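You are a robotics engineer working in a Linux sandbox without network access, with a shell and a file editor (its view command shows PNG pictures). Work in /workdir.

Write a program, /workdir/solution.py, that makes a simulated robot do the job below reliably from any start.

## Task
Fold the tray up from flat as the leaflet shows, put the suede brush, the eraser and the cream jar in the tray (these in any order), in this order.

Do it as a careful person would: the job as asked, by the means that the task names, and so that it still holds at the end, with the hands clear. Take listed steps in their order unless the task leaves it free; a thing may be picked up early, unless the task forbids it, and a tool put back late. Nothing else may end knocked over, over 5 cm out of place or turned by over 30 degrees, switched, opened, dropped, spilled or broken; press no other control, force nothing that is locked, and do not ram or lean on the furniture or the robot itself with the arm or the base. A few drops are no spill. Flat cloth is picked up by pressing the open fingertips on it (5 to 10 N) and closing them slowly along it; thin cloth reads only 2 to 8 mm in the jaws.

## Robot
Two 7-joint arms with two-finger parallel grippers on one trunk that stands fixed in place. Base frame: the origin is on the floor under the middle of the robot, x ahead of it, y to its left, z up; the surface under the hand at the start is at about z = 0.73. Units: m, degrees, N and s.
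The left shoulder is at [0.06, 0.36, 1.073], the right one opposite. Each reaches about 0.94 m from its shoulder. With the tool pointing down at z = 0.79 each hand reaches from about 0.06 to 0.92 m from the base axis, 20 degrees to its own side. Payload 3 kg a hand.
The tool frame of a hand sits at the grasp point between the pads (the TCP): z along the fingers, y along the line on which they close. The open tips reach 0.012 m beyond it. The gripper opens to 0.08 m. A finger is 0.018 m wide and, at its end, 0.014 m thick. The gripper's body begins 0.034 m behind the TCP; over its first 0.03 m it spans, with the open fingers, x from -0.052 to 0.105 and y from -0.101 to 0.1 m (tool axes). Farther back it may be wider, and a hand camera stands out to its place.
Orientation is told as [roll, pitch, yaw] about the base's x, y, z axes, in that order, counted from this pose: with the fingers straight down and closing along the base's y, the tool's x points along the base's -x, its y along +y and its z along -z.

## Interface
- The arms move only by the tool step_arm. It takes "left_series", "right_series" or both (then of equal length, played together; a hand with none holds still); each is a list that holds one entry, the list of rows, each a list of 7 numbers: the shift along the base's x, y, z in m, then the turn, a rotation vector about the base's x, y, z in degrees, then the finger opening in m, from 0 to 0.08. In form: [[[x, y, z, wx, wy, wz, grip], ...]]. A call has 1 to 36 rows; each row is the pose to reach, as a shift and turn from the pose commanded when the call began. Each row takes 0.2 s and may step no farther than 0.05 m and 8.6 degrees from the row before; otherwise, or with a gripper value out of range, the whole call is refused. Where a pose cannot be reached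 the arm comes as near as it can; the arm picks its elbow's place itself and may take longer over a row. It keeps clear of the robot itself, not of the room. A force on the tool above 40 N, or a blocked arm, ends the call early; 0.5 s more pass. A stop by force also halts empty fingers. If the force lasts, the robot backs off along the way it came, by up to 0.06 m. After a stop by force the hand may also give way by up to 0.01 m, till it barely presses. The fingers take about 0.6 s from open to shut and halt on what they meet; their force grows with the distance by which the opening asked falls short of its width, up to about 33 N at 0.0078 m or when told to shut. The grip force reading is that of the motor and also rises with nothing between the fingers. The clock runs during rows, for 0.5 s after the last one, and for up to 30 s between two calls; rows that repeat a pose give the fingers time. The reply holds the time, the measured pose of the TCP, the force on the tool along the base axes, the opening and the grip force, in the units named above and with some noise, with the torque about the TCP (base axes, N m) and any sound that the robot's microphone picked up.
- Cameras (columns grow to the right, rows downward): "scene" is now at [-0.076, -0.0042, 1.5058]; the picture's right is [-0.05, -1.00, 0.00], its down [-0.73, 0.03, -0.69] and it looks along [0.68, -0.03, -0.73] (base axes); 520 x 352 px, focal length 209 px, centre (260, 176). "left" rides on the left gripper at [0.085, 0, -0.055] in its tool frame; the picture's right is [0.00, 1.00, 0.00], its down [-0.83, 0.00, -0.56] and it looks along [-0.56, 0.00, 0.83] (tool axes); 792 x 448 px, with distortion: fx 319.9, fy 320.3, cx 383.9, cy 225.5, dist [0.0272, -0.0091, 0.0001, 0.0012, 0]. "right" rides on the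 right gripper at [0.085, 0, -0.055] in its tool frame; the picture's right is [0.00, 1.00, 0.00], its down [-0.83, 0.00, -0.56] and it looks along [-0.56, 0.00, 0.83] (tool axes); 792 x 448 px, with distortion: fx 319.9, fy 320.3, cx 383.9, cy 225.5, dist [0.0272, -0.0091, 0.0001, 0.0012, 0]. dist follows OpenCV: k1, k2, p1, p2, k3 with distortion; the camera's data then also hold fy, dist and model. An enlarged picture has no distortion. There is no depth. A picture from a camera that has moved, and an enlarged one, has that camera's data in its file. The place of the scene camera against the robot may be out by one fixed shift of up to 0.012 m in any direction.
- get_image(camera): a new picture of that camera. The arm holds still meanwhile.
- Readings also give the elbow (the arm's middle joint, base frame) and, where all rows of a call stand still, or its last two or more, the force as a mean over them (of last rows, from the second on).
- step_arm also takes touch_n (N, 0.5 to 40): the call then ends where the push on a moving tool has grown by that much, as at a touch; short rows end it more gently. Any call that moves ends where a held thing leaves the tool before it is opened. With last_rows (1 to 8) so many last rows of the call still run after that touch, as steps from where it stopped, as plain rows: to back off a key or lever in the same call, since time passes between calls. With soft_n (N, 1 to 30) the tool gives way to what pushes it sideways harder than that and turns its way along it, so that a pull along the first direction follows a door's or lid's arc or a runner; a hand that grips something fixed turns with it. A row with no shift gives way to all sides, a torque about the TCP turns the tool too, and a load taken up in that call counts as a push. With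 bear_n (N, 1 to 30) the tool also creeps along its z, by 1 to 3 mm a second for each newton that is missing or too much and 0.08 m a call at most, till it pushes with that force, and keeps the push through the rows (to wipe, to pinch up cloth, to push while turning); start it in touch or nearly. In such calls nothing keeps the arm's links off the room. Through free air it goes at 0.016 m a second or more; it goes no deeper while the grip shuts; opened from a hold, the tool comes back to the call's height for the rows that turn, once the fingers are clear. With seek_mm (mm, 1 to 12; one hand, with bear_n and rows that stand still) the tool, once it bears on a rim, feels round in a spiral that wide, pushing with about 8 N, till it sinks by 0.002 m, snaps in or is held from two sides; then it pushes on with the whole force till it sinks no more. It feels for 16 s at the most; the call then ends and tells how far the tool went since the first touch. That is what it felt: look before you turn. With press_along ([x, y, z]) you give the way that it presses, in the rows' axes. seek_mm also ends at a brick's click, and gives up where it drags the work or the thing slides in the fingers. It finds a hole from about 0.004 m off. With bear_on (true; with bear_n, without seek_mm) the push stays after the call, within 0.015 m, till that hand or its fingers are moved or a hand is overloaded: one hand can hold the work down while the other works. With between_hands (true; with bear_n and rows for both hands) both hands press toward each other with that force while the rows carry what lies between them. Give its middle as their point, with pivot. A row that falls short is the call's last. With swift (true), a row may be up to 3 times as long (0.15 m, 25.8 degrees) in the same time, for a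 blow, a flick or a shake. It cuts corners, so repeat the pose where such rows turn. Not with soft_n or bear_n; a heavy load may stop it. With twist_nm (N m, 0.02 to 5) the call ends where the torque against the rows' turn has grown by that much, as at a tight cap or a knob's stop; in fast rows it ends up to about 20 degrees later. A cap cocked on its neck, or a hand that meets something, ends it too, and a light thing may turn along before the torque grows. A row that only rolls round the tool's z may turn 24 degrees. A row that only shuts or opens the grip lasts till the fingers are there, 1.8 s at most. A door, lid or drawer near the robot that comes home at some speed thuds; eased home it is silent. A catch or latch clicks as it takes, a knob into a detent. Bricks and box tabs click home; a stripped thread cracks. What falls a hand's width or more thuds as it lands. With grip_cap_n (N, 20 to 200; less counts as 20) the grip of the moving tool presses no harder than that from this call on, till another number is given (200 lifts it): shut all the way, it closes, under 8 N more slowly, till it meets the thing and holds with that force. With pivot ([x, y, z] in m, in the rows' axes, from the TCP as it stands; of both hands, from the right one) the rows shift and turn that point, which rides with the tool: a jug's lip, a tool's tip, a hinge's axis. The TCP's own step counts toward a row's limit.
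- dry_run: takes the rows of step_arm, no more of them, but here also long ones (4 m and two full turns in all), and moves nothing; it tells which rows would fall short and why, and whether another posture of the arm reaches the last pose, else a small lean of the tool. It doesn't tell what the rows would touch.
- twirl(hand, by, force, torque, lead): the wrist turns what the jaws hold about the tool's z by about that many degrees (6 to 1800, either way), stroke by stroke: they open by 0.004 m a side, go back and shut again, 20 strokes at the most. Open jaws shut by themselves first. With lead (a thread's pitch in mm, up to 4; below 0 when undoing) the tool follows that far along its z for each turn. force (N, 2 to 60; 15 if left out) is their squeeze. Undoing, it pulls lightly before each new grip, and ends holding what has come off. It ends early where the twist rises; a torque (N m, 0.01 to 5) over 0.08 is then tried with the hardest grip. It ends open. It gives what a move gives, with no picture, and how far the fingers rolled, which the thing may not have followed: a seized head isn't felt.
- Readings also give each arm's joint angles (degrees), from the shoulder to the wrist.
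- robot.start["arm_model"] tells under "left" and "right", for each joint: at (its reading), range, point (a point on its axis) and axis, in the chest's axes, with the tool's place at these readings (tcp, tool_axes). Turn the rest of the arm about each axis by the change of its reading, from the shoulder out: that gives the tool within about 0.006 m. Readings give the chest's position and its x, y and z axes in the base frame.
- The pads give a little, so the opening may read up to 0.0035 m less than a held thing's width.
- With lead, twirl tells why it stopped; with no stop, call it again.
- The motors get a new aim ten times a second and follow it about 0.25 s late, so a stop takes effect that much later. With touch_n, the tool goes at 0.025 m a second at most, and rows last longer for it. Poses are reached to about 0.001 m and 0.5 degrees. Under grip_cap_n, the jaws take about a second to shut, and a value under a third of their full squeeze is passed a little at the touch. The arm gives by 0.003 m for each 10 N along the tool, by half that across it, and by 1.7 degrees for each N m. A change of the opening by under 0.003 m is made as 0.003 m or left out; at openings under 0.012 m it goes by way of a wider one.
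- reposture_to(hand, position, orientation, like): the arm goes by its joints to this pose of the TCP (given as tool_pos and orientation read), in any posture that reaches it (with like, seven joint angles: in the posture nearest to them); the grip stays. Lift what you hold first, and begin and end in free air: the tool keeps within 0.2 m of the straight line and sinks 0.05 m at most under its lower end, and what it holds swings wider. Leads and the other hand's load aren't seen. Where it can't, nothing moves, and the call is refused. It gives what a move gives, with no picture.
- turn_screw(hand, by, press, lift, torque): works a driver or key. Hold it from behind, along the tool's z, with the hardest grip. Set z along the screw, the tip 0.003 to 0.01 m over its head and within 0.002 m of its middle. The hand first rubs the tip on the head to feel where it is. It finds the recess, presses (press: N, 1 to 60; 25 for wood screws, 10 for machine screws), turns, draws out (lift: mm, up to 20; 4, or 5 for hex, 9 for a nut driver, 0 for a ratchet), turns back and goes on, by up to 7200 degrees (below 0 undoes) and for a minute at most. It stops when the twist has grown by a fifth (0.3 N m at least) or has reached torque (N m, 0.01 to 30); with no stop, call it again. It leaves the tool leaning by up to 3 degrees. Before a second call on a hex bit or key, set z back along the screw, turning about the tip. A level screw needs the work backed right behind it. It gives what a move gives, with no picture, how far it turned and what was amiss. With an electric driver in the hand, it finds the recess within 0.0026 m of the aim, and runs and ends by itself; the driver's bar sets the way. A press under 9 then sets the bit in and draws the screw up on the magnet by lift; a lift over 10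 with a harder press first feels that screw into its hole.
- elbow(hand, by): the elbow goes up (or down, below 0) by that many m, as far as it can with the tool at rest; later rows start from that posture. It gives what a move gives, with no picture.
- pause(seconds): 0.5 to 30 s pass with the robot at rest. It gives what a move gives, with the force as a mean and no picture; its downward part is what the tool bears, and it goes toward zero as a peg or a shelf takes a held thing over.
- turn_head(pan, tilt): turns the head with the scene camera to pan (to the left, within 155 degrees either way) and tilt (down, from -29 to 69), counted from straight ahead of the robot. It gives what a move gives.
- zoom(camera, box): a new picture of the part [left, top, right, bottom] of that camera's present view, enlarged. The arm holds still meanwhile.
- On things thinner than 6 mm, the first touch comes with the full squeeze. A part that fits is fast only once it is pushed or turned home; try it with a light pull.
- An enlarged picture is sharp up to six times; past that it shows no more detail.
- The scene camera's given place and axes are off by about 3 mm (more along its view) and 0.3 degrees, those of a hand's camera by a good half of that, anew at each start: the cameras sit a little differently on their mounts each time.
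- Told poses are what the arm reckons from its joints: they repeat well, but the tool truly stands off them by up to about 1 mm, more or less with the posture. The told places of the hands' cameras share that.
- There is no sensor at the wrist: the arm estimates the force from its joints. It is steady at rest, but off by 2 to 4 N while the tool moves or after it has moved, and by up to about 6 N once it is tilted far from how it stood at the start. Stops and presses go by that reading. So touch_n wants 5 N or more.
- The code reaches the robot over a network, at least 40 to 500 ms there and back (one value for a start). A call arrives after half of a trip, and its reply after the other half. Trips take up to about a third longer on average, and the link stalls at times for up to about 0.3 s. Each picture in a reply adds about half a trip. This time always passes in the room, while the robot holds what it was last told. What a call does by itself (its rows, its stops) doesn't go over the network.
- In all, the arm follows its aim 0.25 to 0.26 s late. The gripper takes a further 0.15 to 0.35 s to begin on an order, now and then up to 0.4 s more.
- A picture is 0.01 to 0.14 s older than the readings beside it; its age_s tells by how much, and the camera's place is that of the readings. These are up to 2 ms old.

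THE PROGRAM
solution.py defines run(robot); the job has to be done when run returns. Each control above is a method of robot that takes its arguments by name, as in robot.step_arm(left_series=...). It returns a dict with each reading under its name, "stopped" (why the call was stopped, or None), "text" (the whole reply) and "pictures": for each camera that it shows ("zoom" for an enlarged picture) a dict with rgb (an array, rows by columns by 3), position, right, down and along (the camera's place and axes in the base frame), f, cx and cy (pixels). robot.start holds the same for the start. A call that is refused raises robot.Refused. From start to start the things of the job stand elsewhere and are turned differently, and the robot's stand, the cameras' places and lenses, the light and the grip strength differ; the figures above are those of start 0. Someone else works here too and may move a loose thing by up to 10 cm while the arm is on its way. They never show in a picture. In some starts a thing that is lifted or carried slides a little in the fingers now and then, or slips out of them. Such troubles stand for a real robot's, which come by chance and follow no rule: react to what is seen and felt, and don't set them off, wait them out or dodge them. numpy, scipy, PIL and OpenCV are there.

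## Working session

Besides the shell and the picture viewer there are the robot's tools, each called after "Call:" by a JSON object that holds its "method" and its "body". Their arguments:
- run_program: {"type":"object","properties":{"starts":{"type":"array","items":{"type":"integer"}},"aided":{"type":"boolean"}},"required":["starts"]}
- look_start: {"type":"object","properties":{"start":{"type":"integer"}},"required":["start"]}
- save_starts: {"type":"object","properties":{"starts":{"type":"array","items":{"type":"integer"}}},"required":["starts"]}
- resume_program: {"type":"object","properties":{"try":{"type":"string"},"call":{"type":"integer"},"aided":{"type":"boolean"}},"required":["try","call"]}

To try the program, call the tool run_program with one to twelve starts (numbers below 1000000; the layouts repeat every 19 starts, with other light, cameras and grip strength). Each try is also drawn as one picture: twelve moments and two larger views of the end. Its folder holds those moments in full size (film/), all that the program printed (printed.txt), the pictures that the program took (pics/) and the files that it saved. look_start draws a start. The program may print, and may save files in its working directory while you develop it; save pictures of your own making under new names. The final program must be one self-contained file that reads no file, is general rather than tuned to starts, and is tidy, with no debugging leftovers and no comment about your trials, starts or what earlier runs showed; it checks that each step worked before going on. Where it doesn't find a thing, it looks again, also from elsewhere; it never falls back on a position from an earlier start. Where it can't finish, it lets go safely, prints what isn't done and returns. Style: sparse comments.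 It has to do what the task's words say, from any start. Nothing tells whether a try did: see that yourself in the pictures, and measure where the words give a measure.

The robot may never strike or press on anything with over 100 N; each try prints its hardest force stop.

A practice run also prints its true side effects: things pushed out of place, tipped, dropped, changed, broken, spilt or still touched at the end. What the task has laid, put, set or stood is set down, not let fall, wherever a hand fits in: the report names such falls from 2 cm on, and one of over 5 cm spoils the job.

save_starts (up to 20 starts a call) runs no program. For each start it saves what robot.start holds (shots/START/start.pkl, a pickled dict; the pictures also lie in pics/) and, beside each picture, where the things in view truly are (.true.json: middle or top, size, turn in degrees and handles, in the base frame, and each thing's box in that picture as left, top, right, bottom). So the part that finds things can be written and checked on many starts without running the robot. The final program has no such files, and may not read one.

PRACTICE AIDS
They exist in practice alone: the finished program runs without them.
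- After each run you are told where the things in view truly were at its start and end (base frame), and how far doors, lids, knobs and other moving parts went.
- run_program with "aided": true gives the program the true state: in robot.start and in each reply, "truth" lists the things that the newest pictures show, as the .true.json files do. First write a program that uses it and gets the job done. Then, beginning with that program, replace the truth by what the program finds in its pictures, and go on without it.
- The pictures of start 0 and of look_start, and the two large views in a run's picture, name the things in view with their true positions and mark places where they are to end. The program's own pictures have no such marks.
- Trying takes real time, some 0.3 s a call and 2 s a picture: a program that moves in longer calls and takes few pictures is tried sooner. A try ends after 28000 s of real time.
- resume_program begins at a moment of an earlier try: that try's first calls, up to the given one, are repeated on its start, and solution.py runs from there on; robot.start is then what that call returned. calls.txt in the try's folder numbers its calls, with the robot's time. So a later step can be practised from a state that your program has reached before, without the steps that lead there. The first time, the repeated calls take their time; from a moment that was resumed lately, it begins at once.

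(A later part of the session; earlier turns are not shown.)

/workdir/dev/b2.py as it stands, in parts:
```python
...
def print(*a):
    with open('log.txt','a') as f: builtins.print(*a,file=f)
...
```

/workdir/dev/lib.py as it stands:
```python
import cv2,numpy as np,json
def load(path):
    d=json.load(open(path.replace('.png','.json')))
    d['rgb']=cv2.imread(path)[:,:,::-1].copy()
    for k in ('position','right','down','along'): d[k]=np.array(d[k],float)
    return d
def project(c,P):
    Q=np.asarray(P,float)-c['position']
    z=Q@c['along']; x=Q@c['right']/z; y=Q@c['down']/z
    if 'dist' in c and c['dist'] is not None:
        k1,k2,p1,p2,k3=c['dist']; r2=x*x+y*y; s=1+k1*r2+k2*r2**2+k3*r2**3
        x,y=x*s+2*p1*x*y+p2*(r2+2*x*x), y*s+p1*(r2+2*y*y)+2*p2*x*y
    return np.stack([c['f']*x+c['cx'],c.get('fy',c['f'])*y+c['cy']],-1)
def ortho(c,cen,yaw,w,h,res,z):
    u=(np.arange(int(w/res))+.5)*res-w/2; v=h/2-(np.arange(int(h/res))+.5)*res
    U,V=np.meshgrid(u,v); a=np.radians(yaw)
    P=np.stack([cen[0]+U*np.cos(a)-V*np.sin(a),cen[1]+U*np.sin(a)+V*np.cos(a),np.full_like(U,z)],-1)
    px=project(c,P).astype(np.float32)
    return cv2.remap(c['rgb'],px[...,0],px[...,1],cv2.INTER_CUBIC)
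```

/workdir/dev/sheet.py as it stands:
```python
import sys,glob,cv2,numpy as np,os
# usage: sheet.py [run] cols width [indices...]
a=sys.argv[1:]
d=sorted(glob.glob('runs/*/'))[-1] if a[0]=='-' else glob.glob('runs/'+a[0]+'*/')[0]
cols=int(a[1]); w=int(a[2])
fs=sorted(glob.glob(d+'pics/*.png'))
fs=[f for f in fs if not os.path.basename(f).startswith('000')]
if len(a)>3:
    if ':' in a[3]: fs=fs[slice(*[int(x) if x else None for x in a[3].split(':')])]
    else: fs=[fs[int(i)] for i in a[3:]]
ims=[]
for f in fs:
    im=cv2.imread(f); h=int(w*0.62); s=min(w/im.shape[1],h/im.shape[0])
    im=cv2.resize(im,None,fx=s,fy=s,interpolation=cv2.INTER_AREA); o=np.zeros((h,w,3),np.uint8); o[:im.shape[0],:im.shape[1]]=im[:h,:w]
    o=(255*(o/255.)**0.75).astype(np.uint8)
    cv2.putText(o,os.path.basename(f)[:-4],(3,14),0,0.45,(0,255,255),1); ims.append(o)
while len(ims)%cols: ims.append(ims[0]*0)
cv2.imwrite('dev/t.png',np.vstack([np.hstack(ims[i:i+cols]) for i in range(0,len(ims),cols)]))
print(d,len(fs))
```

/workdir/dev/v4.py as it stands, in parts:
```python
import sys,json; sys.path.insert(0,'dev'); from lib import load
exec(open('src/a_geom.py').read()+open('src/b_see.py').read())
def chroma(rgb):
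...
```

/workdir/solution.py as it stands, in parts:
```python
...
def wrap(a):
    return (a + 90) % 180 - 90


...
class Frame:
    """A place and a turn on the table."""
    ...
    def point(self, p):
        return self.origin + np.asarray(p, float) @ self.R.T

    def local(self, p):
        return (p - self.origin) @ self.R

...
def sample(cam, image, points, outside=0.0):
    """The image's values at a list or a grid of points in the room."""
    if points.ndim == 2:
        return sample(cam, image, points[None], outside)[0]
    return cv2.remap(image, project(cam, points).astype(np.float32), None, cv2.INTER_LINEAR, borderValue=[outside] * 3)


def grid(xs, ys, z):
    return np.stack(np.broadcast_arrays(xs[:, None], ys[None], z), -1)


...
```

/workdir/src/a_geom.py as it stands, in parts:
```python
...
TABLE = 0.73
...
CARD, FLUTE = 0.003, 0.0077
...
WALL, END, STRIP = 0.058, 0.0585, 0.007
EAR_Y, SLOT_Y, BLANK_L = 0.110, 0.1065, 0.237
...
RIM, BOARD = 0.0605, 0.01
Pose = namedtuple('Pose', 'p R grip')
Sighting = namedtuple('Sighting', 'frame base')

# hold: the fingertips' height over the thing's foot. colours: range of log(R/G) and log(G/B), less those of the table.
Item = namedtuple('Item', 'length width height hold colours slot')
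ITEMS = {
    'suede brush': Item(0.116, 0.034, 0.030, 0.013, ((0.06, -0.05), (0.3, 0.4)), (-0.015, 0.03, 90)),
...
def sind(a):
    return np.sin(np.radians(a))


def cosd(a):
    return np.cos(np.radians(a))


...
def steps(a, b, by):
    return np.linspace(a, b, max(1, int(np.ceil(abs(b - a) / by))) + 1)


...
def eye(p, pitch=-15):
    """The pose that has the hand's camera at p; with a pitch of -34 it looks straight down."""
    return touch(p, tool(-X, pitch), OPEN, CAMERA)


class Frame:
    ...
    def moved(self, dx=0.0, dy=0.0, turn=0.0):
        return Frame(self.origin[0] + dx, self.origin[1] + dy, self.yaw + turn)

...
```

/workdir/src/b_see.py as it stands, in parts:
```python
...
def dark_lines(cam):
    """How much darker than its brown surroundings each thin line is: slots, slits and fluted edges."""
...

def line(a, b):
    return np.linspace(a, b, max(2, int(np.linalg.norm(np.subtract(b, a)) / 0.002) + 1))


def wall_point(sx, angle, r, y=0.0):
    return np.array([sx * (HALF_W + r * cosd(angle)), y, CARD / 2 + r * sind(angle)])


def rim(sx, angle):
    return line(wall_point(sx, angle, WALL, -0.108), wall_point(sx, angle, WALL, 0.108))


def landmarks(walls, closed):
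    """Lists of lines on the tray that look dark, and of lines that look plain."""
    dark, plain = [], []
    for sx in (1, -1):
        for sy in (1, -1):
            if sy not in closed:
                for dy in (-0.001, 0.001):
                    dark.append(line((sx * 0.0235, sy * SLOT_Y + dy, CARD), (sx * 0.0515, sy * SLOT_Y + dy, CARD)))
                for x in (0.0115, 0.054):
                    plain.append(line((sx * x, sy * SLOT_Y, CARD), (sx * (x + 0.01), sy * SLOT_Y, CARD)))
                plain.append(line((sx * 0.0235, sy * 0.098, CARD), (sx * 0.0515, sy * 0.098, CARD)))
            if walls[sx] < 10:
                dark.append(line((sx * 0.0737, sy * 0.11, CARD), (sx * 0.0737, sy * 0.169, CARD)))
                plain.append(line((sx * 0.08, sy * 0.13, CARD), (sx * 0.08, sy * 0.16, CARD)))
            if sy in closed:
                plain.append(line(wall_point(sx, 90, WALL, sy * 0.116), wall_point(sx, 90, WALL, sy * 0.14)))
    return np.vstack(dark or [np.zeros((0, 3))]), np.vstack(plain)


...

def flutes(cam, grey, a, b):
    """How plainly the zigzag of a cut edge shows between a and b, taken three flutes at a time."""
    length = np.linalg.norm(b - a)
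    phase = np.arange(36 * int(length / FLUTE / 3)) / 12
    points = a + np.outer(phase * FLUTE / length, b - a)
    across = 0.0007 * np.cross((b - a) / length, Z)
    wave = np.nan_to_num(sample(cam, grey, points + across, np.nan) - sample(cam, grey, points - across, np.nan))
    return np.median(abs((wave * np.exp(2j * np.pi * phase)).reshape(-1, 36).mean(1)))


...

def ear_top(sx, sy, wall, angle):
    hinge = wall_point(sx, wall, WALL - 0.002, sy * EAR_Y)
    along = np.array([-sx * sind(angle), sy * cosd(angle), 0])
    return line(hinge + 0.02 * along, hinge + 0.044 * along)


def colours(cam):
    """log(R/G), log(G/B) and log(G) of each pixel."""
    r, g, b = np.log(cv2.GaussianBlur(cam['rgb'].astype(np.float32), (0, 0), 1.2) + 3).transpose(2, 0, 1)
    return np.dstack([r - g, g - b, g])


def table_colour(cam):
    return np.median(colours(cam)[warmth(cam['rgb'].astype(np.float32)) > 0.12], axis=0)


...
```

```bash
cd /workdir && ls runs/039_start0 runs/039_start0/pics shots; cat runs/039_start0/log.txt; cat runs/038_start0/log.txt; cat dev/lay.py; python3 dev/sheet.py 039 2 790
```

```text
runs/039_start0:
calls.txt
film
film.png
height.npy
log.txt
pics
pics.pkl
printed.txt
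solution.py

runs/039_start0/pics:
246_left.json
246_left.png
247_right.json
247_right.png
249_left.json
249_left.png
250_right.json
250_right.png

shots:
0
1
10
11
12
13
14
15
16
17
18
2
3
4
5
6
7
8
9
#0 t=450 == survey ()
  #2 find r0.30 (0.641 -0.080 59.7) q0.106 err [ 108 -264] 70.7 | bw=89 fw=90 lbe=90 lfe=90 liw=89 low=90 lwt=90 rbe=90 rfe=90 riw=91 row=90 rwt=89
  #3 find r0.30 (0.752 -0.303 -30.7) q0.068 err [ 258 -462] -19.7 | bw=89 fw=90 lbe=90 lfe=90 liw=89 low=90 lwt=90 rbe=90 rfe=90 riw=91 row=90 rwt=89
  #5 find r0.30 (0.594 0.202 -10.8) q0.133 err [7 5] 0.2 | bw=89 fw=90 lbe=90 lfe=90 liw=89 low=90 lwt=90 rbe=90 rfe=90 riw=91 row=90 rwt=89
  #6 find r0.30 (0.754 -0.302 -30.6) q0.090 err [ 260 -460] -19.6 | bw=89 fw=90 lbe=90 lfe=90 liw=89 low=90 lwt=90 rbe=90 rfe=90 riw=91 row=90 rwt=89
#6 t=456 == fetch_tray ()
  #7 right hand out of reach, approached as far as the arm can: row 13 (row 13: the arm is stretched; short by 0.022 m and 1.0 degrees)
  #7 TROUBLE Trouble('a pose is out of reach') | bw=89 fw=90 lbe=90 lfe=90 liw=89 low=90 lwt=90 rbe=90 rfe=90 riw=91 row=90 rwt=89
#7 t=462 cpu=1 END bw=89 fw=90 lbe=90 lfe=90 liw=89 low=90 lwt=90 rbe=90 rfe=90 riw=91 row=90 rwt=89
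#0 t=0 == survey ()
  #2 find r0.30 (0.676 0.262 -27.8) q0.202 err [-4  0] 0.2 | 
  #3 find r0.30 (0.507 -0.043 -28.3) q0.077 err [ -10 -348] -0.3 | 
  #5 find r0.30 (0.677 0.262 -27.9) q0.181 err [-3  1] 0.1 | 
  #6 find r0.30 (0.575 0.073 -27.2) q0.078 err [  -4 -214] 0.8 | 
#6 t=4 == prepare ()
  #8 find r0.05 (0.677 0.261 -27.8) q0.326 err [-2  0] 0.2 | 
     angle None amp 0.006 med 0.003
     angle None amp 0.004 med 0.002
  spot (0.547 0.260 -0.0) edge (0.477 0.000 -0.0)
  #10 find r0.02 (0.677 0.261 -27.8) q0.198 err [-2  0] 0.2 | 
  #19 find r0.05 (0.577 0.267 5.4) q0.320 err [-2  1] 0.4 | 
     angle None amp 0.009 med 0.004
     angle None amp 0.004 med 0.002
  #21 find r0.02 (0.577 0.269 5.6) q0.199 err [-1  2] 0.6 | 
  #28 find r0.05 (0.556 0.260 1.8) q0.293 err [-1  1] -0.2 | 
     angle None amp 0.006 med 0.004
     angle None amp 0.005 med 0.002
  #30 find r0.03 (0.555 0.263 1.9) q0.241 err [-2  4] -0.1 | 
  #31 right hand out of reach, approached as far as the arm can: row 7 (row 7: the arm is stretched; short by 0.004 m and 8.0 degrees)
  #32 find r0.03 (0.554 0.261 1.9) q0.261 err [-3  2] -0.1 | 
  calib right [-1.8  0.  -0.5]
  #34 find r0.03 (0.556 0.260 2.0) q0.221 err [-1  1] -0.0 | 
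  #36 find r0.03 (0.555 0.261 1.8) q0.270 err [-2  2] -0.2 | 
  calib left [-1.1 -0.  -0.3]
#36 t=68 == long_wall (1,)
  #38 find r0.05 (0.557 0.260 1.8) q0.292 err [0 1] -0.2 | 
     angle None amp 0.007 med 0.003
     angle None amp 0.004 med 0.002
  spot (0.547 0.260 -0.0) edge (0.477 0.000 -0.0)
  #48 find r0.02 (0.550 0.262 3.2) q0.172 err [-3  0] 0.2 | bw=82
  #50 find r0.02 (0.549 0.263 3.9) q0.185 err [-3  0] -0.1 | bw=128
    #56 dwelt bw=158 lbe=-68 rbe=-68
  #61 find r0.05 (0.551 0.262 3.8) q0.217 err [-1  0] -0.2 | bw=94 lbe=-38 rbe=-38
     angle 93.0 amp 0.117 med 0.004
     angle None amp 0.003 med 0.002
#61 t=122 == long_wall (-1,)
  #63 find r0.05 (0.549 0.261 3.8) q0.195 err [-3 -1] -0.2 | bw=94 lbe=-38 rbe=-38
     angle 92.0 amp 0.308 med 0.007
     angle None amp 0.007 med 0.003
  #70 find r0.02 (0.558 0.259 4.5) q0.137 err [ 2 -2] -0.5 | bw=94 fw=80 lbe=-38 rbe=-38
  #72 find r0.02 (0.558 0.260 5.2) q0.152 err [ 0 -2] 0.2 | bw=94 fw=129 lbe=-38 rbe=-38
    #78 dwelt bw=94 fw=158 lbe=-38 lfe=-68 rbe=-38 rfe=-68
  #83 find r0.05 (0.553 0.261 5.1) q0.155 err [-3  0] 0.1 | bw=94 fw=94 lbe=-38 lfe=-37 rbe=-38 rfe=-37
     angle 92.5 amp 0.317 med 0.007
     angle 93.5 amp 0.413 med 0.007
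#83 t=175 == ears (-1,)
  #85 find r0.05 (0.554 0.261 5.1) q0.170 err [-2  0] 0.1 | bw=94 fw=94 lbe=-38 lfe=-37 rbe=-38 rfe=-37
  spot (0.582 0.200 -10.0) edge (0.477 0.000 -0.0)
  #92 find r0.05 (0.581 0.200 -9.9) q0.164 err [-2  0] 0.1 | bw=94 fw=90 lbe=-37 lfe=-37 rbe=-37 rfe=-37
     angle -37.0 amp 0.308 med 0.010
     angle -42.0 amp 0.218 med 0.009
    #97 dwelt bw=93 fw=90 lbe=-37 lfe=-37 rbe=150 rfe=-37
    #103 dwelt bw=91 fw=90 lbe=-37 lfe=-37 rbe=89 rfe=153
  #106 find r0.05 (0.582 0.200 -9.9) q0.157 err [-2  0] 0.1 | bw=91 fw=90 lbe=-37 lfe=-37 rbe=89 rfe=90
     angle 88.0 amp 0.381 med 0.008
     angle 89.0 amp 0.320 med 0.010
#106 t=235 == ears (1,)
  #110 find r0.05 (0.583 0.201 -10.0) q0.177 err [-1  1] 0.0 | bw=91 fw=90 lbe=-37 lfe=-37 rbe=89 rfe=90
  spot (0.582 0.200 -10.0) edge (0.477 0.000 -0.0)
  #115 find r0.05 (0.584 0.201 -9.8) q0.171 err [0 1] 0.2 | bw=91 fw=90 lbe=-37 lfe=-37 rbe=89 rfe=90
     angle -39.0 amp 0.120 med 0.007
     angle -42.0 amp 0.168 med 0.005
    #120 dwelt bw=89 fw=90 lbe=150 lfe=-37 rbe=89 rfe=90
    #126 dwelt bw=88 fw=90 lbe=89 lfe=152 rbe=89 rfe=90
  #129 find r0.05 (0.584 0.201 -9.8) q0.178 err [0 1] 0.2 | bw=88 fw=90 lbe=89 lfe=90 rbe=89 rfe=90
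     angle 89.0 amp 0.186 med 0.004
     angle 90.0 amp 0.243 med 0.004
#129 t=295 == end_wall (1,)
  spot (0.582 0.200 -10.0) edge (0.477 0.000 -0.0)
    #130 r[-71 -59  36] F[1 0 9] w3 | bw=88 fw=90 lbe=89 lfe=90 rbe=89 rfe=90 (0.584 0.200 -10.0)
    #131 l[ 14  91 164] F[2 0 0] w80 | bw=88 fw=90 lbe=89 lfe=90 rbe=89 rfe=90 (0.584 0.200 -10.0)
  #132 find r0.05 (0.584 0.201 -9.7) q0.177 err [0 1] 0.3 | bw=88 fw=90 lbe=89 lfe=90 rbe=89 rfe=90
    #133 l[ -1 210  22] F[-1  0 -2] w69 | bw=88 fw=90 lbe=89 lfe=90 rbe=89 rfe=90 (0.584 0.200 -10.0)
    #134 r[-71 -63  41] F[-1  2  0] w3 | bw=88 fw=90 lbe=89 lfe=90 rbe=89 rfe=90 row=6 (0.584 0.199 -10.0)
    #135 l[ -1 190  23] F[ 0  2 -1] w69 | bw=88 fw=90 lbe=89 lfe=90 rbe=89 rfe=90 row=6 (0.584 0.199 -10.0)
    #136 r[-71 -60  36] F[-1 -1  7] w3 | bw=88 fw=90 lbe=89 lfe=90 liw=3 low=8 lwt=4 rbe=89 rfe=90 (0.583 0.200 -10.0)
    #137 r[-72 -60  36] F[-2 -3  8] w3 | bw=88 fw=90 lbe=89 lfe=90 liw=3 low=8 lwt=4 rbe=89 rfe=90 (0.584 0.200 -10.0)
    #139 l[ 0 48 60] F[-2  1  0] w20 | bw=88 fw=90 lbe=90 lfe=90 liw=11 low=88 lwt=89 rbe=89 rfe=90 (0.584 0.199 -10.0)
    #140 dwelt bw=88 fw=90 lbe=90 lfe=90 liw=10 low=88 lwt=91 rbe=89 rfe=90
    #141 l[ -1 120 114] F[ 0  2 -2] w70 | bw=88 fw=90 lbe=89 lfe=90 low=49 lwt=51 rbe=89 rfe=90 (0.584 0.199 -10.0)
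    #142 l[ 15  92 164] F[-1  1 -1] w80 | bw=88 fw=90 lbe=89 lfe=90 low=49 lwt=51 rbe=89 rfe=90 (0.584 0.199 -10.0)
  #143 find r0.05 (0.583 0.200 -9.8) q0.178 err [-1  1] 0.2 | bw=88 fw=90 lbe=89 lfe=90 low=49 lwt=51 rbe=89 rfe=90
    #144 l[ -1 208  86] F[-1  1  0] w65 | bw=88 fw=90 lbe=89 lfe=90 low=49 lwt=51 rbe=89 rfe=90 (0.584 0.200 -10.0)
    #146 l[  0 101  33] F[0 4 2] w35 | bw=88 fw=90 lbe=90 lfe=90 liw=45 low=90 lwt=99 rbe=89 rfe=90 (0.584 0.200 -10.0)
    #147 l[  0 104  26] F[0 3 4] w28 | bw=88 fw=90 lbe=90 lfe=90 liw=58 low=90 lwt=100 rbe=89 rfe=90 (0.584 0.200 -10.0)
    #148 l[  0 105  26] F[0 0 2] w27 | bw=88 fw=90 lbe=90 lfe=90 liw=61 low=90 lwt=98 rbe=89 rfe=90 (0.584 0.200 -10.0)
    #149 l[ -1 107  26] F[1 1 0] w24 | bw=88 fw=90 lbe=90 lfe=90 liw=68 low=89 lwt=94 rbe=89 rfe=90 (0.584 0.200 -10.0)
    #150 l[ -1 107  27] F[1 0 0] w20 | bw=88 fw=90 lbe=90 lfe=90 liw=82 low=90 lwt=83 rbe=89 rfe=90 (0.584 0.200 -10.0)
    #151 l[  0 108  27] F[-2  1  2] w16 | bw=88 fw=90 lbe=90 lfe=90 liw=95 low=90 lwt=74 rbe=89 rfe=90 (0.584 0.200 -10.0)
    #152 l[  0 109  27] F[ 1  3 -2] w13 | bw=88 fw=90 lbe=90 lfe=90 liw=102 low=90 lwt=72 rbe=89 rfe=90 (0.584 0.200 -10.0)
    #153 l[  0 110  27] F[ 1  4 -2] w9 | bw=88 fw=90 lbe=90 lfe=90 liw=108 low=90 lwt=73 rbe=89 rfe=90 (0.584 0.200 -10.0)
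    #154 l[  0 110  27] F[-2  5  6] w9 | bw=88 fw=90 lbe=90 lfe=90 liw=107 low=90 lwt=73 rbe=89 rfe=90 (0.584 0.200 -10.0)
  #155 heard: click, click
    #155 l[  0 110  26] F[-3  5  9] w10 | bw=88 fw=90 lbe=90 lfe=90 liw=100 low=90 lwt=81 rbe=89 rfe=90 (0.584 0.200 -10.0)
    #156 l[  0 110  26] F[ 0  2 -2] w30 | bw=88 fw=90 lbe=90 lfe=90 liw=98 low=90 lwt=81 rbe=89 rfe=90 (0.584 0.200 -10.0)
    #157 l[ -1 109  18] F[ 0  1 -1] w30 | bw=88 fw=90 lbe=90 lfe=90 liw=98 low=90 lwt=81 rbe=89 rfe=90 (0.584 0.200 -10.0)
    #158 l[ -1 109  16] F[0 1 3] w30 | bw=88 fw=90 lbe=90 lfe=90 liw=98 low=90 lwt=81 rbe=89 rfe=90 (0.584 0.200 -10.0)
    #159 l[  0 109  16] F[-4  2 10] w30 | bw=88 fw=90 lbe=90 lfe=90 liw=98 low=90 lwt=81 rbe=89 rfe=90 (0.584 0.200 -10.0)
    #160 l[  0 109  15] F[-6  2 14] w30 | bw=88 fw=90 lbe=90 lfe=90 liw=89 low=90 lwt=90 rbe=89 rfe=90 (0.584 0.200 -10.0)
    #161 l[  0 109  14] F[-9  2 20] w30 | bw=88 fw=90 lbe=90 lfe=90 liw=89 low=90 lwt=90 rbe=89 rfe=90 (0.584 0.200 -10.0)
    #162 l[ -1 110 128] F[ 0  0 -1] w30 | bw=88 fw=90 lbe=90 lfe=90 liw=89 low=90 lwt=90 rbe=89 rfe=90 (0.584 0.200 -10.0)
#162 t=364 == end_wall (-1,)
    #163 r[-72 -59  32] F[0 0 1] w35 | bw=88 fw=90 lbe=90 lfe=90 liw=89 low=90 lwt=90 rbe=89 rfe=90 (0.584 0.200 -10.0)
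    #164 r[-73 -60 135] F[ 0  1 -2] w35 | bw=88 fw=90 lbe=90 lfe=90 liw=89 low=90 lwt=90 rbe=89 rfe=90 (0.584 0.200 -10.0)
    #165 r[ 15 -89 164] F[0 0 0] w80 l[-71  59 130] F[ 1  1 -1] w50 | bw=88 fw=90 lbe=90 lfe=90 liw=89 low=90 lwt=90 rbe=89 rfe=90 (0.584 0.200 -10.0)
  #166 find r0.05 (0.584 0.198 -10.7) q0.082 err [ 1 -2] -0.7 | bw=88 fw=90 lbe=90 lfe=90 liw=89 low=90 lwt=90 rbe=89 rfe=90
    #167 l[-70  58  35] F[-1  1 -1] w50 | bw=88 fw=90 lbe=90 lfe=90 liw=89 low=90 lwt=90 rbe=89 rfe=90 (0.584 0.200 -10.0)
    #168 l[-72  58  36] F[-1  1 -1] w3 | bw=88 fw=90 lbe=90 lfe=90 liw=89 low=90 lwt=90 rbe=89 rfe=90 (0.585 0.199 -11.0)
  spot (0.582 0.200 -10.0) edge (0.477 0.000 -0.0)
    #169 l[-72  58  36] F[0 2 6] w3 | bw=88 fw=90 lbe=90 lfe=90 liw=89 low=90 lwt=90 rbe=89 rfe=90 (0.586 0.199 -11.0)
    #170 r[ 14 -91 164] F[ 1  1 -1] w80 | bw=88 fw=90 lbe=90 lfe=90 liw=89 low=90 lwt=90 rbe=89 rfe=90 (0.586 0.199 -11.0)
  #171 find r0.05 (0.588 0.195 -10.4) q0.090 err [ 2 -4] 0.6 | bw=88 fw=90 lbe=90 lfe=90 liw=89 low=90 lwt=90 rbe=89 rfe=90
    #172 r[   4 -213   23] F[0 0 0] w69 | bw=88 fw=90 lbe=90 lfe=90 liw=89 low=90 lwt=90 rbe=89 rfe=90 (0.586 0.199 -11.0)
    #173 l[-72  62  41] F[0 0 2] w3 | bw=88 fw=90 lbe=90 lfe=90 liw=89 low=90 lwt=90 rbe=89 rfe=90 (0.586 0.200 -11.0)
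    #174 r[   5 -192   23] F[ 0  0 -1] w69 | bw=88 fw=90 lbe=90 lfe=90 liw=89 low=90 lwt=90 rbe=89 rfe=90 (0.586 0.200 -11.0)
    #175 l[-73  58  35] F[0 2 4] w3 | bw=88 fw=90 lbe=90 lfe=90 liw=89 low=90 lwt=90 rbe=89 rfe=90 riw=3 row=8 rwt=4 (0.586 0.199 -11.0)
    #176 l[-72  58  35] F[-1  1  7] w3 | bw=88 fw=90 lbe=90 lfe=90 liw=89 low=90 lwt=90 rbe=89 rfe=90 riw=3 row=8 rwt=4 (0.586 0.199 -11.0)
    #178 r[  2 -51  60] F[1 0 4] w20 | bw=88 fw=90 lbe=90 lfe=90 liw=89 low=90 lwt=90 rbe=90 rfe=90 riw=11 row=89 rwt=90 (0.587 0.200 -10.0)
    #179 dwelt bw=88 fw=90 lbe=90 lfe=90 liw=89 low=90 lwt=90 rbe=90 rfe=90 riw=10 row=89 rwt=92
    #180 r[   4 -122  114] F[0 2 0] w70 | bw=88 fw=90 lbe=90 lfe=90 liw=89 low=90 lwt=90 rbe=89 rfe=90 row=49 rwt=52 (0.586 0.200 -11.0)
    #181 r[ 18 -93 163] F[-1  0  0] w80 | bw=88 fw=90 lbe=90 lfe=90 liw=89 low=90 lwt=90 rbe=89 rfe=90 row=49 rwt=52 (0.586 0.199 -11.0)
  #182 find r0.05 (0.588 0.197 -10.8) q0.087 err [ 2 -2] 0.2 | bw=88 fw=90 lbe=90 lfe=90 liw=89 low=90 lwt=90 rbe=89 rfe=90 row=49 rwt=52
    #183 r[   3 -209   86] F[1 1 1] w65 | bw=88 fw=90 lbe=90 lfe=90 liw=89 low=90 lwt=90 rbe=89 rfe=90 row=49 rwt=52 (0.586 0.199 -11.0)
    #185 r[   3 -105   32] F[ 0 -2  5] w27 | bw=88 fw=90 lbe=90 lfe=90 liw=89 low=90 lwt=90 rbe=90 rfe=91 riw=56 row=90 rwt=99 (0.586 0.200 -11.0)
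    #186 r[   2 -105   26] F[0 3 4] w29 | bw=88 fw=90 lbe=90 lfe=90 liw=89 low=90 lwt=90 rbe=90 rfe=90 riw=59 row=90 rwt=99 (0.586 0.199 -11.0)
    #187 r[   2 -106   25] F[-2  4  1] w26 | bw=88 fw=90 lbe=90 lfe=90 liw=89 low=90 lwt=90 rbe=90 rfe=90 riw=63 row=89 rwt=97 (0.586 0.199 -11.0)
    #188 r[   2 -106   25] F[-1  4  1] w23 | bw=88 fw=90 lbe=90 lfe=90 liw=89 low=90 lwt=90 rbe=90 rfe=90 riw=71 row=89 rwt=92 (0.586 0.198 -11.0)
    #189 r[   2 -107   26] F[0 4 0] w20 | bw=88 fw=90 lbe=90 lfe=90 liw=89 low=90 lwt=90 rbe=90 rfe=90 riw=81 row=89 rwt=85 (0.585 0.198 -11.0)
    #190 r[   2 -108   26] F[-1  5  0] w17 | bw=88 fw=90 lbe=90 lfe=90 liw=89 low=90 lwt=90 rbe=90 rfe=90 riw=91 row=89 rwt=78 (0.586 0.198 -11.0)
    #191 r[   2 -109   27] F[-1  5  0] w13 | bw=88 fw=90 lbe=90 lfe=90 liw=89 low=90 lwt=90 rbe=90 rfe=90 riw=102 row=89 rwt=72 (0.586 0.198 -11.0)
    #192 r[   3 -110   27] F[ 0  2 -2] w10 | bw=88 fw=90 lbe=90 lfe=90 liw=89 low=90 lwt=90 rbe=90 rfe=90 riw=109 row=90 rwt=69 (0.586 0.198 -11.0)
    #193 r[   3 -110   27] F[-2 -1  5] w10 | bw=88 fw=90 lbe=90 lfe=90 liw=89 low=90 lwt=90 rbe=90 rfe=90 riw=110 row=90 rwt=69 (0.586 0.198 -11.0)
    #194 r[   3 -109   27] F[-4 -3 12] w10 | bw=88 fw=90 lbe=90 lfe=90 liw=89 low=90 lwt=90 rbe=90 rfe=90 riw=110 row=90 rwt=69 (0.586 0.198 -11.0)
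  #195 heard: click, click
    #195 r[   3 -110   25] F[-5 -4 15] w10 | bw=88 fw=90 lbe=90 lfe=90 liw=89 low=90 lwt=90 rbe=90 rfe=90 riw=100 row=90 rwt=80 (0.586 0.199 -11.0)
    #196 r[   3 -111   25] F[1 1 0] w30 | bw=88 fw=90 lbe=90 lfe=90 liw=89 low=90 lwt=90 rbe=90 rfe=90 riw=99 row=90 rwt=80 (0.586 0.199 -11.0)
    #197 r[   3 -110   18] F[ 0 -1  1] w30 | bw=88 fw=90 lbe=90 lfe=90 liw=89 low=90 lwt=90 rbe=90 rfe=90 riw=99 row=90 rwt=80 (0.586 0.199 -11.0)
    #198 r[   3 -110   16] F[-1 -1  5] w30 | bw=88 fw=90 lbe=90 lfe=90 liw=89 low=90 lwt=90 rbe=90 rfe=90 riw=99 row=90 rwt=80 (0.586 0.199 -11.0)
    #199 r[   3 -109   16] F[ 0 -2  9] w30 | bw=88 fw=90 lbe=90 lfe=90 liw=89 low=90 lwt=90 rbe=90 rfe=90 riw=99 row=90 rwt=80 (0.586 0.199 -11.0)
    #200 r[   3 -109   15] F[-2 -2 14] w30 | bw=88 fw=90 lbe=90 lfe=90 liw=89 low=90 lwt=90 rbe=90 rfe=90 riw=92 row=90 rwt=87 (0.586 0.199 -11.0)
    #201 r[   3 -108   15] F[-5 -6 20] w30 | bw=88 fw=90 lbe=90 lfe=90 liw=89 low=90 lwt=90 rbe=90 rfe=90 riw=91 row=90 rwt=89 (0.586 0.199 -11.0)
    #202 r[   3 -110  128] F[-1  1  0] w30 | bw=88 fw=90 lbe=90 lfe=90 liw=89 low=90 lwt=90 rbe=90 rfe=90 riw=91 row=90 rwt=89 (0.586 0.199 -11.0)
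    #203 l[-73  58  30] F[ 0  1 -1] w35 | bw=88 fw=90 lbe=90 lfe=90 liw=89 low=90 lwt=90 rbe=90 rfe=90 riw=91 row=90 rwt=89 (0.586 0.199 -11.0)
    #204 l[-73  58 135] F[ 0  2 -3] w35 | bw=88 fw=90 lbe=90 lfe=90 liw=89 low=90 lwt=90 rbe=90 rfe=90 riw=91 row=90 rwt=89 (0.586 0.199 -11.0)
#204 t=450 cpu=9 END bw=88 fw=90 lbe=90 lfe=90 liw=89 low=90 lwt=90 rbe=90 rfe=90 riw=91 row=90 rwt=89
import pickle,json,numpy as np,cv2,sys
sys.path.insert(0,'dev'); from lib import *
def rect(c,s,yaw):
    a=np.radians(yaw); u=np.array([np.cos(a),np.sin(a)]); v=np.array([-u[1],u[0]])
    return np.array([np.array(c[:2])+i*u*s[0]/2+j*v*s[1]/2 for i,j in((1,1),(1,-1),(-1,-1),(-1,1))])
ims=[]
for n in range(19):
    T={}
    for cam in('scene','left','right'):
        for t in json.load(open(f'shots/{n}/pics/000_{cam}.true.json'))['things']: T[t['name']]=t
    c=load(f'shots/{n}/pics/000_scene.png')
    o=ortho(c,(0.6,0.15),-90,1.3,0.8,0.004,0.73)[:,:,::-1].copy()
    xs=np.arange(0.25,0.62,0.002); ys=np.arange(-0.3,0.5,0.005)
    P=np.stack(np.broadcast_arrays(xs[:,None],ys[None],0.73),-1); px=project(c,P).astype(np.float32)
    im=cv2.remap(c['rgb'].astype(np.float32),px[...,0],px[...,1],cv2.INTER_LINEAR)
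    w=np.median(im[...,0]-im[...,2],1); g=w[6:]-w[:-6]; E=xs[3+np.argmax(g)]
    B=T.get('small black work board',dict(centre=(0,0),size=(0,0),yaw=0)); r=rect(B['centre'],B['size'],B['yaw']); k=np.argmax(r[:,1])
    L=T.get('tray leaflet'); lr=rect(L['centre'],L['size'],L['yaw']) if L else np.zeros((1,2))
    it=[T[k_]['centre'][:2] for k_ in('suede brush','eraser','cream jar') if k_ in T]
    print(n,'E %.3f'%E,'tray',T['tray']['centre'][:2],T['tray']['yaw']%180-90,'board left',r[k].round(2),'near',r[np.argmin(r[:,0])].round(2),'leaf',lr[np.argmin(lr[:,0])].round(2),'items',it)
    f=lambda p:(int((0.8-p[1])/0.004),int((1.0-p[0])/0.004))
    o=(255*(o/255.)**0.7).astype(np.uint8)
    cv2.line(o,f((E,0.8)),f((E,-0.5)),(0,255,0),1); cv2.polylines(o,[np.array([f(p) for p in lr])],True,(255,0,0))
    cv2.polylines(o,[np.array([f(p) for p in rect(T['tray']['centre'],(0.474,0.259),T['tray']['yaw'])])],True,(0,0,255))
    cv2.putText(o,str(n),(3,14),0,0.5,(0,255,255),1); ims.append(o)
ims.append(ims[0]*0)
cv2.imwrite('dev/t.png',np.vstack([np.hstack(ims[i:i+5]) for i in range(0,20,5)]))
runs/039_start0/ 4
```

View /workdir/dev/t.png

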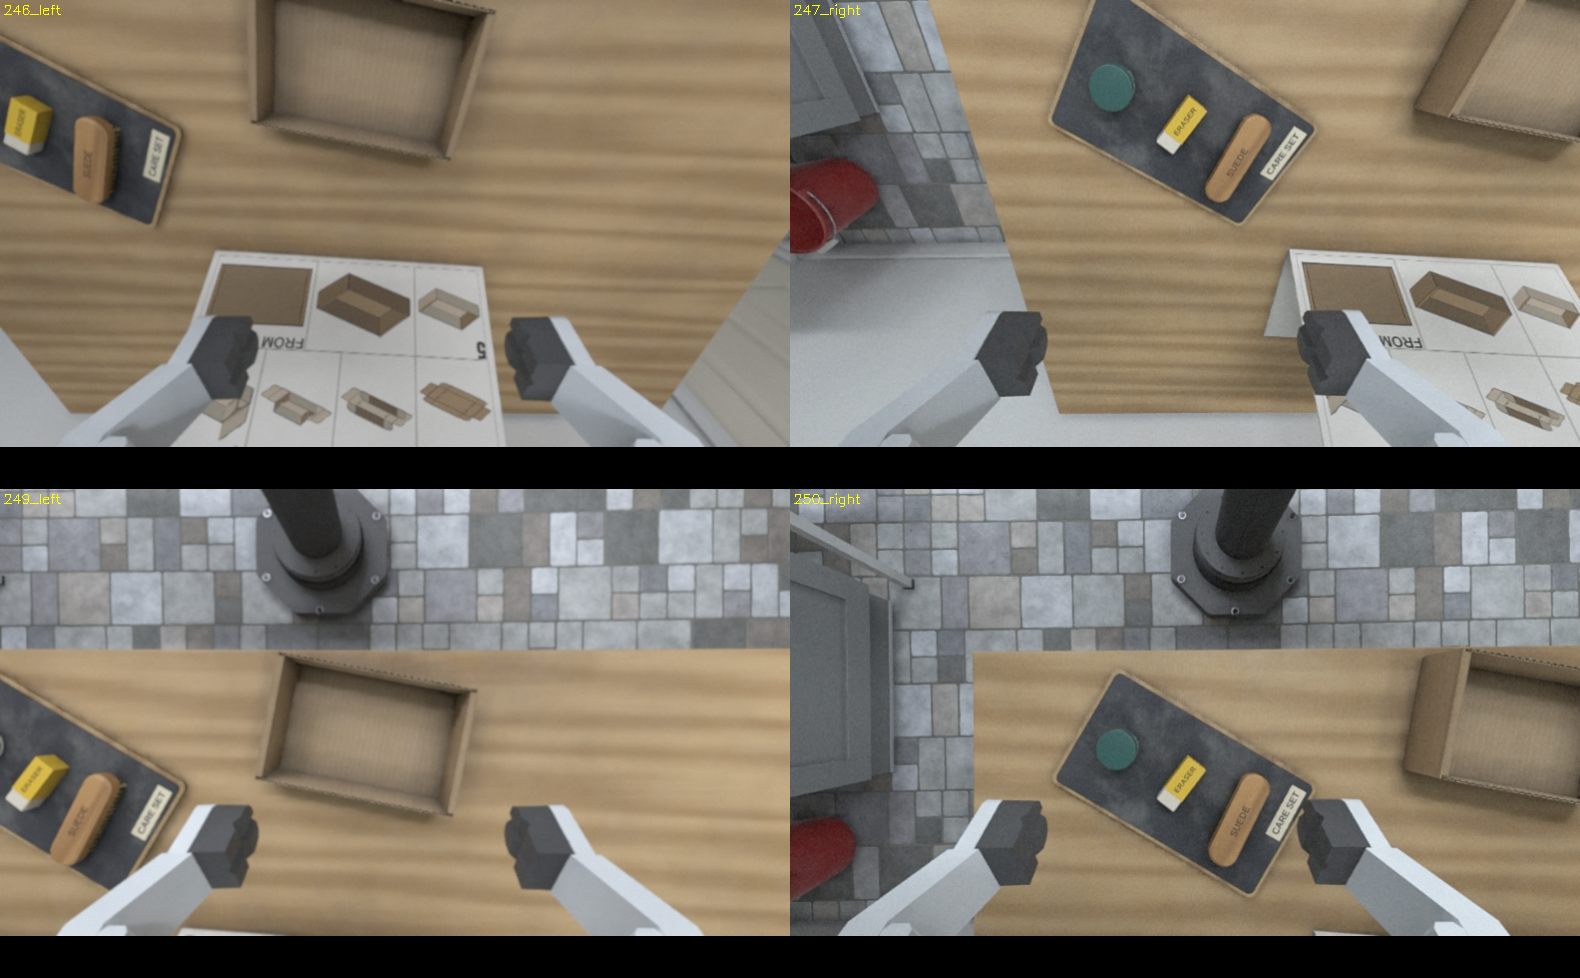

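```bash
cd /workdir && ls runs/038_start0/pics | tail -12; cat > dev/v5.py <<'E'
import sys,glob,pickle,cv2,numpy as np
sys.path.insert(0,'.'); sys.path.insert(0,'dev')
from lib import load
import solution as S
def cams(run):
    d=glob.glob('runs/%s*/'%run)[0]
    P=pickle.load(open(d+'pics.pkl','rb')); fs=[f for f in sorted(glob.glob(d+'pics/*.png')) if '/000_' not in f]
    assert len(P)==len(fs),(len(P),len(fs))
    for p,f in zip(P,fs):
        c=dict(p['cam']); c['rgb']=cv2.imread(f)[:,:,::-1].copy(); c['file']=f
        yield p,c
def true(p):
    t=[t for t in p['truth'] or [] if t['name']=='tray']
    return S.Frame(*t[0]['centre'][:2],S.wrap(t[0]['yaw']-90)) if t else None
if __name__=='__main__':
    ims=[]
    for run,sel in (('038',(166,171,182)),('039',(2,5,6))):
        for p,c in cams(run):
            if p['n'] in sel:
                t=true(p); g=S.grid(np.arange(0.11,-0.11,-0.0006),np.arange(0.16,-0.16,-0.0006),0.0605)
                o=S.sample(c,c['rgb'],t.point(g)); ims.append(o[:,:,::-1]); print(p['n'],t.local(c['position']).round(3))
    cv2.imwrite('dev/t.png',np.vstack([np.hstack(ims[:3]),np.hstack(ims[3:])]))
E
python3 dev/v5.py
```

```text
161_left.json
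161_left.png
164_left.json
164_left.png
176_left.json
176_left.png
201_right.json
201_right.png
207_right.json
207_right.png
219_right.json
219_right.png
166 [-0.05  -0.089  0.25 ]
171 [-0.051 -0.091  0.25 ]
182 [-0.047 -0.093  0.25 ]
2 [-0.03   0.016  0.42 ]
5 [-0.031  0.016  0.42 ]
6 [ 0.055 -0.415  0.42 ]
```

View /workdir/dev/t.png

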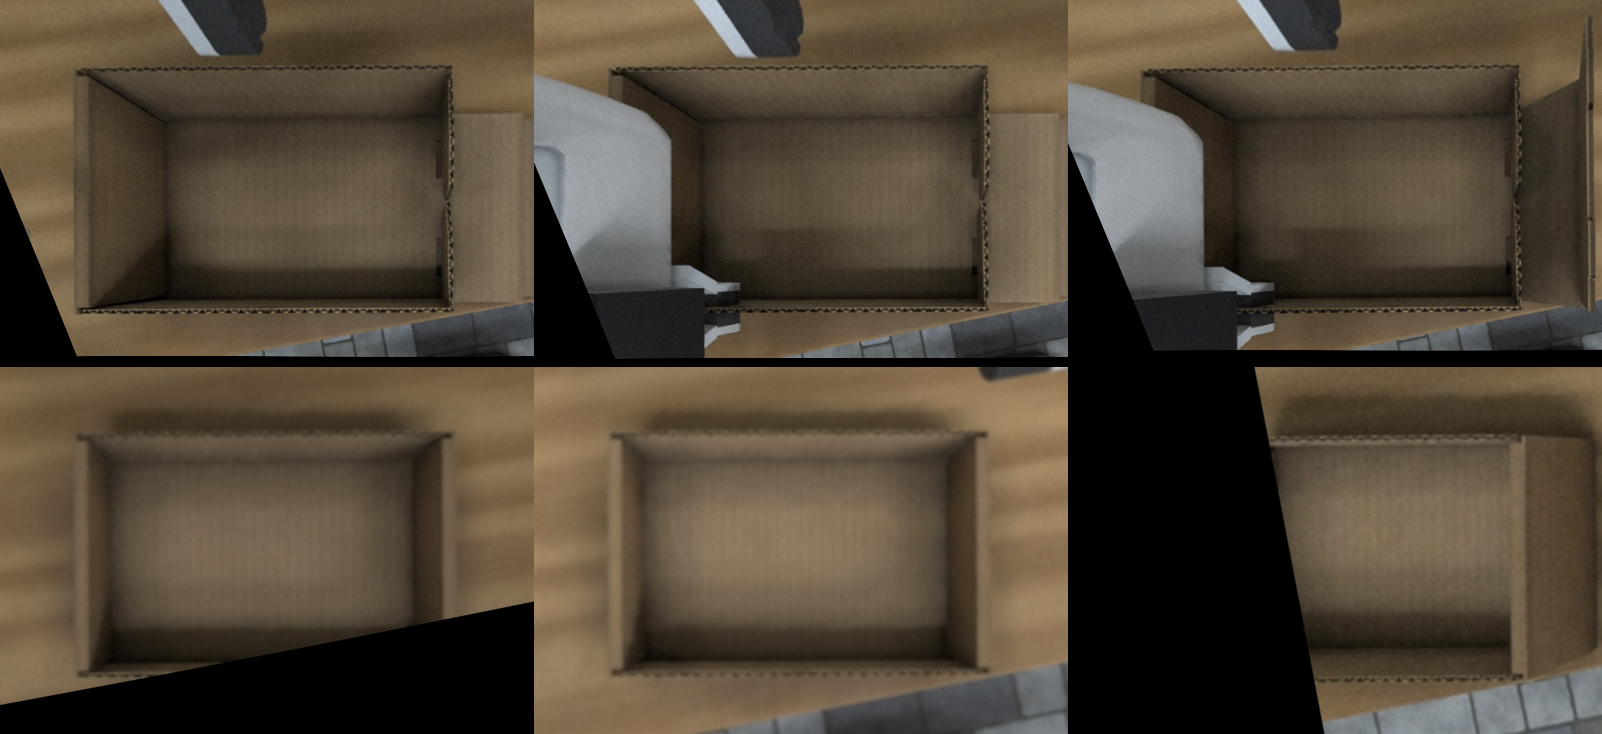

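```bash
cd /workdir && cp -r src dev/src_039 && python3 - <<'E'
import re
s=open('src/b_see.py').read()
a=s.index('def landmarks'); b=s.index('def flutes')
new='''def ear_top(sx, sy, wall, angle, start=0.02):
    hinge = wall_point(sx, wall, WALL - 0.002, sy * EAR_Y)
    along = np.array([-sx * sind(angle), sy * cosd(angle), 0])
    return line(hinge + start * along, hinge + 0.044 * along)


def landmarks(shape, rim_weight):
    """Lines on the tray, each with the kind of mark that it shows (weight over 0) or is free of (under 0)."""
    marks = []
    for sx, wall in shape.walls.items():
        if wall > 60:
            marks.append(('dark', rim(sx, wall), 1.0 if shape.closed else rim_weight))
        for sy in (1, -1):
            def floor(x0, x1, y0, y1):
                return line((sx * x0, sy * y0, CARD), (sx * x1, sy * y1, CARD))

            if sy in shape.closed:
                marks.append(('dark', line(wall_point(sx, 90, WALL, sy * 0.118), wall_point(sx, 90, WALL, sy * 0.14)), -0.6))
                for y, weight in ((0.0995, -0.2), (0.1045, 0.3), (0.1095, -0.2), (0.1145, 0.3), (0.1195, -0.2)):
                    marks.append(('step', line((sx * 0.001, sy * y, RIM), (sx * 0.063, sy * y, RIM)), weight))
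                continue
            marks += [('dark', floor(0.0235, 0.0515, y, y), 1.0) for y in (SLOT_Y - 0.001, SLOT_Y + 0.001)]
            marks += [('dark', floor(x, x + 0.01, SLOT_Y, SLOT_Y), -0.6) for x in (0.0115, 0.054)]
            marks.append(('dark', floor(0.0235, 0.0515, 0.098, 0.098), -0.6))
            if wall < 10:
                marks += [('dark', floor(0.0737, 0.0737, 0.11, 0.169), 1.0), ('dark', floor(0.08, 0.08, 0.13, 0.16), -0.6)]
            if sy in shape.tucked:
                marks.append(('dark', ear_top(sx, sy, 90, 90, 0.004), 1.0))
    return marks


def search(cam, images, marks, near, radius, turn):
    """The frame within radius and turn of near at which the marks match best."""
    cell, half = 0.002, 105
    n = int(radius / cell)
    offsets = np.arange(-n - half, n + half + 1) * cell
    layers = {}
    for kind, points, weight in marks:
        layers.setdefault((kind, round(points[0, 2], 3)), []).append(np.insert(points[:, :2], 2, weight, axis=1))
    flats = {(kind, z): cv2.GaussianBlur(sample(cam, images[kind], grid(*(near.origin[:2, None] + offsets), TABLE + z)), (0, 0), 0.8)
             for kind, z in layers}
    best = (-np.inf, near)
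    for yaw in steps(-turn, turn, 1.5):
        score = 0
        for key, rows in layers.items():
            rows = np.vstack(rows)
            cells = np.rint(rows[:, :2] @ near.moved(turn=yaw).R[:2, :2].T / cell).astype(int) + half
            kernel = np.zeros((2 * half + 1,) * 2, np.float32)
            np.add.at(kernel, tuple(cells.T), rows[:, 2])
            score = score + cv2.matchTemplate(flats[key], kernel, cv2.TM_CCORR)
        i, j = np.unravel_index(np.argmax(score), score.shape)
        if score[i, j] > best[0]:
            best = (score[i, j], near.moved((i - n) * cell, (j - n) * cell, yaw))
    return best[1]


def find_tray(cam, near, shape, radius, turn):
    """The tray's frame and the length, in m, of landmarks that bear it out."""
    images = {'dark': dark_lines(cam), 'step': colour_steps(cam)}
    rough = search(cam, images, landmarks(shape, 0.35), near, radius, turn)
    marks = landmarks(shape, 0.03)
    kinds, points, weights = (np.concatenate(column) for column in zip(*[
        ([list(images).index(kind)] * len(points), points, [weight] * len(points)) for kind, points, weight in marks]))
    smooth = cv2.GaussianBlur(np.dstack(list(images.values())), (0, 0), 1.2)

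    def shifted(v):
        return rough.moved(v[0] / 1000, v[1] / 1000, v[2] / 2)

    fit = minimize(lambda v: -weights @ np.choose(kinds, sample(cam, smooth, shifted(v).point(points)).T), np.zeros(3),
                   method='Nelder-Mead', options={'initial_simplex': np.vstack([np.eye(3) * 2, -np.ones(3)])})
    frame = shifted(fit.x)
    return frame.moved(turn=wrap(frame.yaw) - frame.yaw), -fit.fun * 0.002


'''
s=s[:a]+new+s[b:]
a=s.index('def ear_top(sx, sy, wall, angle):'); b=s.index('def colours')
s=s[:a]+s[b:]
a=s.index('def colours'); b=s.index('def table_colour')
col=s[a:b]; s=s[:a]+s[b:]
s=s.replace('def line(a, b):',col+'''def colour_steps(cam):
    """How sharply the colour changes from pixel to pixel."""
    down, right = np.gradient(colours(cam) * (1, 2, 1), axis=(0, 1))
    return np.clip(np.sqrt((down ** 2 + right ** 2).sum(-1)) / 0.03, 0, 1).astype(np.float32)


def line(a, b):''')
open('src/b_see.py','w').write(s)
s=open('src/a_geom.py').read()
s=s.replace("Sighting = namedtuple('Sighting', 'frame base')\n","""Sighting = namedtuple('Sighting', 'frame base')

# How far the tray is folded: the angle of each long wall, the ends with their ears tucked in, the closed ends.
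Shape = namedtuple('Shape', 'walls tucked closed')
""")
open('src/a_geom.py','w').write(s)
E
cat src/a_geom.py src/b_see.py > dev/see_only.py
cat > dev/v6.py <<'E'
import sys,time; sys.path.insert(0,'dev')
from v5 import *
import see_only as N
for run,sel,shape in (('038',(106,110,115),N.Shape({1:90,-1:90},{-1},set())),('038',(129,132,143),N.Shape({1:88,-1:90},{1,-1},set())),('038',(166,171,182),N.Shape({1:88,-1:90},{1,-1},{1})),('039',(2,3,5,6),N.Shape({1:90,-1:90},{1,-1},{1,-1}))):
    for p,c in cams(run):
        if p['n'] in sel:
            t=true(p); t0=time.time()
            for r,tu in ((0.05,15),(0.2,45)):
                f,q=N.find_tray(c,t.moved(0.01,-0.01,3),shape,r,tu)
                print(p['n'],'q%.3f'%q,(t.local(f.origin)[:2]*1000).round(1),round(f.yaw-t.yaw,1),'%.1fs'%(time.time()-t0),end=' | ')
            print()
E
python3 dev/v6.py
```

```text
106 q0.202 [-4.4 -0.9] 0.1 0.3s | 106 q0.202 [-4.4 -0.9] 0.1 1.3s | 
110 q0.198 [-2.8  0.8] 0.0 0.3s | 110 q0.198 [-2.8  0.8] 0.0 1.2s | 
115 q0.178 [-1.8  0.8] 0.3 0.3s | 115 q0.178 [-1.8  0.8] 0.3 1.2s | 
129 q0.215 [-1.7  1.1] 0.3 0.3s | 129 q0.215 [-1.7  1.1] 0.3 1.5s | 
132 q0.214 [-1.7  1.2] 0.3 0.3s | 132 q0.214 [-1.7  1.2] 0.3 1.6s | 
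143 q0.210 [-2.3  1.2] 0.3 0.3s | 143 q0.210 [-2.3  1.2] 0.3 1.7s | 
166 q0.352 [-4.8 -0.8] 0.3 0.3s | 166 q0.352 [-4.8 -0.8] 0.3 1.9s | 
171 q0.324 [-4.1 -1.8] 0.0 0.4s | 171 q0.324 [-4.1 -1.8] 0.0 1.8s | 
182 q0.328 [-4.4 -0.9] 0.4 0.3s | 182 q0.328 [-4.4 -0.9] 0.4 1.8s | 
2 q0.105 [5.1 1. ] -0.8 0.2s | 2 q0.105 [5.1 1. ] -0.8 0.8s | 
3 q0.052 [ -0.9 -49.1] -0.2 0.2s | 3 q0.051 [155.   10.9] 7.1 0.8s | 
5 q0.157 [7.4 0.8] 0.3 0.2s | 5 q0.157 [7.4 0.8] 0.3 0.8s | 
6 q0.096 [14.5 -0.5] 0.3 0.2s | 6 q0.096 [14.5 -0.5] 0.3 0.9s | 
```

```bash
cd /workdir && python3 - <<'E'
s=open('src/b_see.py').read()
s=s.replace("""            marks.append(('dark', rim(sx, wall), 1.0 if shape.closed else rim_weight))
""","""            marks.append(('dark', rim(sx, wall), 0.6 if shape.closed else rim_weight))
        if shape.closed:
            marks += [('step', rim(sx, wall), 0.4), ('step', rim(sx, wall) + 0.006 * sx * X, -0.4)]
""")
open('src/b_see.py','w').write(s)
E
cat src/a_geom.py src/b_see.py > dev/see_only.py; python3 dev/v6.py | tail -7
```

```text
166 q0.322 [-4.7 -0.8] 0.3 0.4s | 166 q0.322 [-4.7 -0.8] 0.3 2.0s | 
171 q0.293 [-4.  -1.8] 0.0 0.4s | 171 q0.293 [-4.  -1.8] 0.0 2.0s | 
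182 q0.302 [-4.5 -0.9] 0.5 0.4s | 182 q0.302 [-4.5 -0.9] 0.5 2.0s | 
2 q0.111 [12.8  5.9] 9.6 0.2s | 2 q0.111 [12.8  5.9] 9.6 0.8s | 
3 q0.050 [ 26.2 -51.6] 10.1 0.2s | 3 q0.072 [ 131.1 -183.8] 9.1 0.8s | 
5 q0.092 [8.  0.8] 0.1 0.2s | 5 q0.099 [167.2 -83.8] 10.7 0.8s | 
6 q0.046 [ -6.  -46.6] 2.1 0.2s | 6 q0.063 [-11.3 -92.5] 11.2 0.7s | 
```

```bash
cd /workdir && cat > dev/v7.py <<'E'
import sys,time; sys.path.insert(0,'dev')
from v5 import *
import see_only as N
rows=[]
for a in sys.argv[1:]:
    run,n=a.split(':')
    for p,c in cams(run):
        if p['n']==int(n):
            t=true(p); g=t.point(S.grid(np.arange(0.11,-0.11,-0.0006),np.arange(0.16,-0.16,-0.0006),0.0605))
            o=[S.sample(c,c['rgb'],g)[:,:,::-1]]+[np.uint8(255*S.sample(c,f(c).astype(np.float32),g))[...,None].repeat(3,2) for f in (N.dark_lines,N.colour_steps)]
            o=[x.copy() for x in o]
            for x in o:
                for sx in (1,-1):
                    for sy in (1,-1): cv2.circle(x,(int((0.16-sy*0.1145)/0.0006),int((0.11-sx*0.0715)/0.0006)),2,(0,0,255),-1)
            rows.append(np.hstack(o))
cv2.imwrite('dev/t.png',np.vstack(rows))
E
python3 dev/v7.py 039:5 039:6 038:166
```

```text
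(no output)
```

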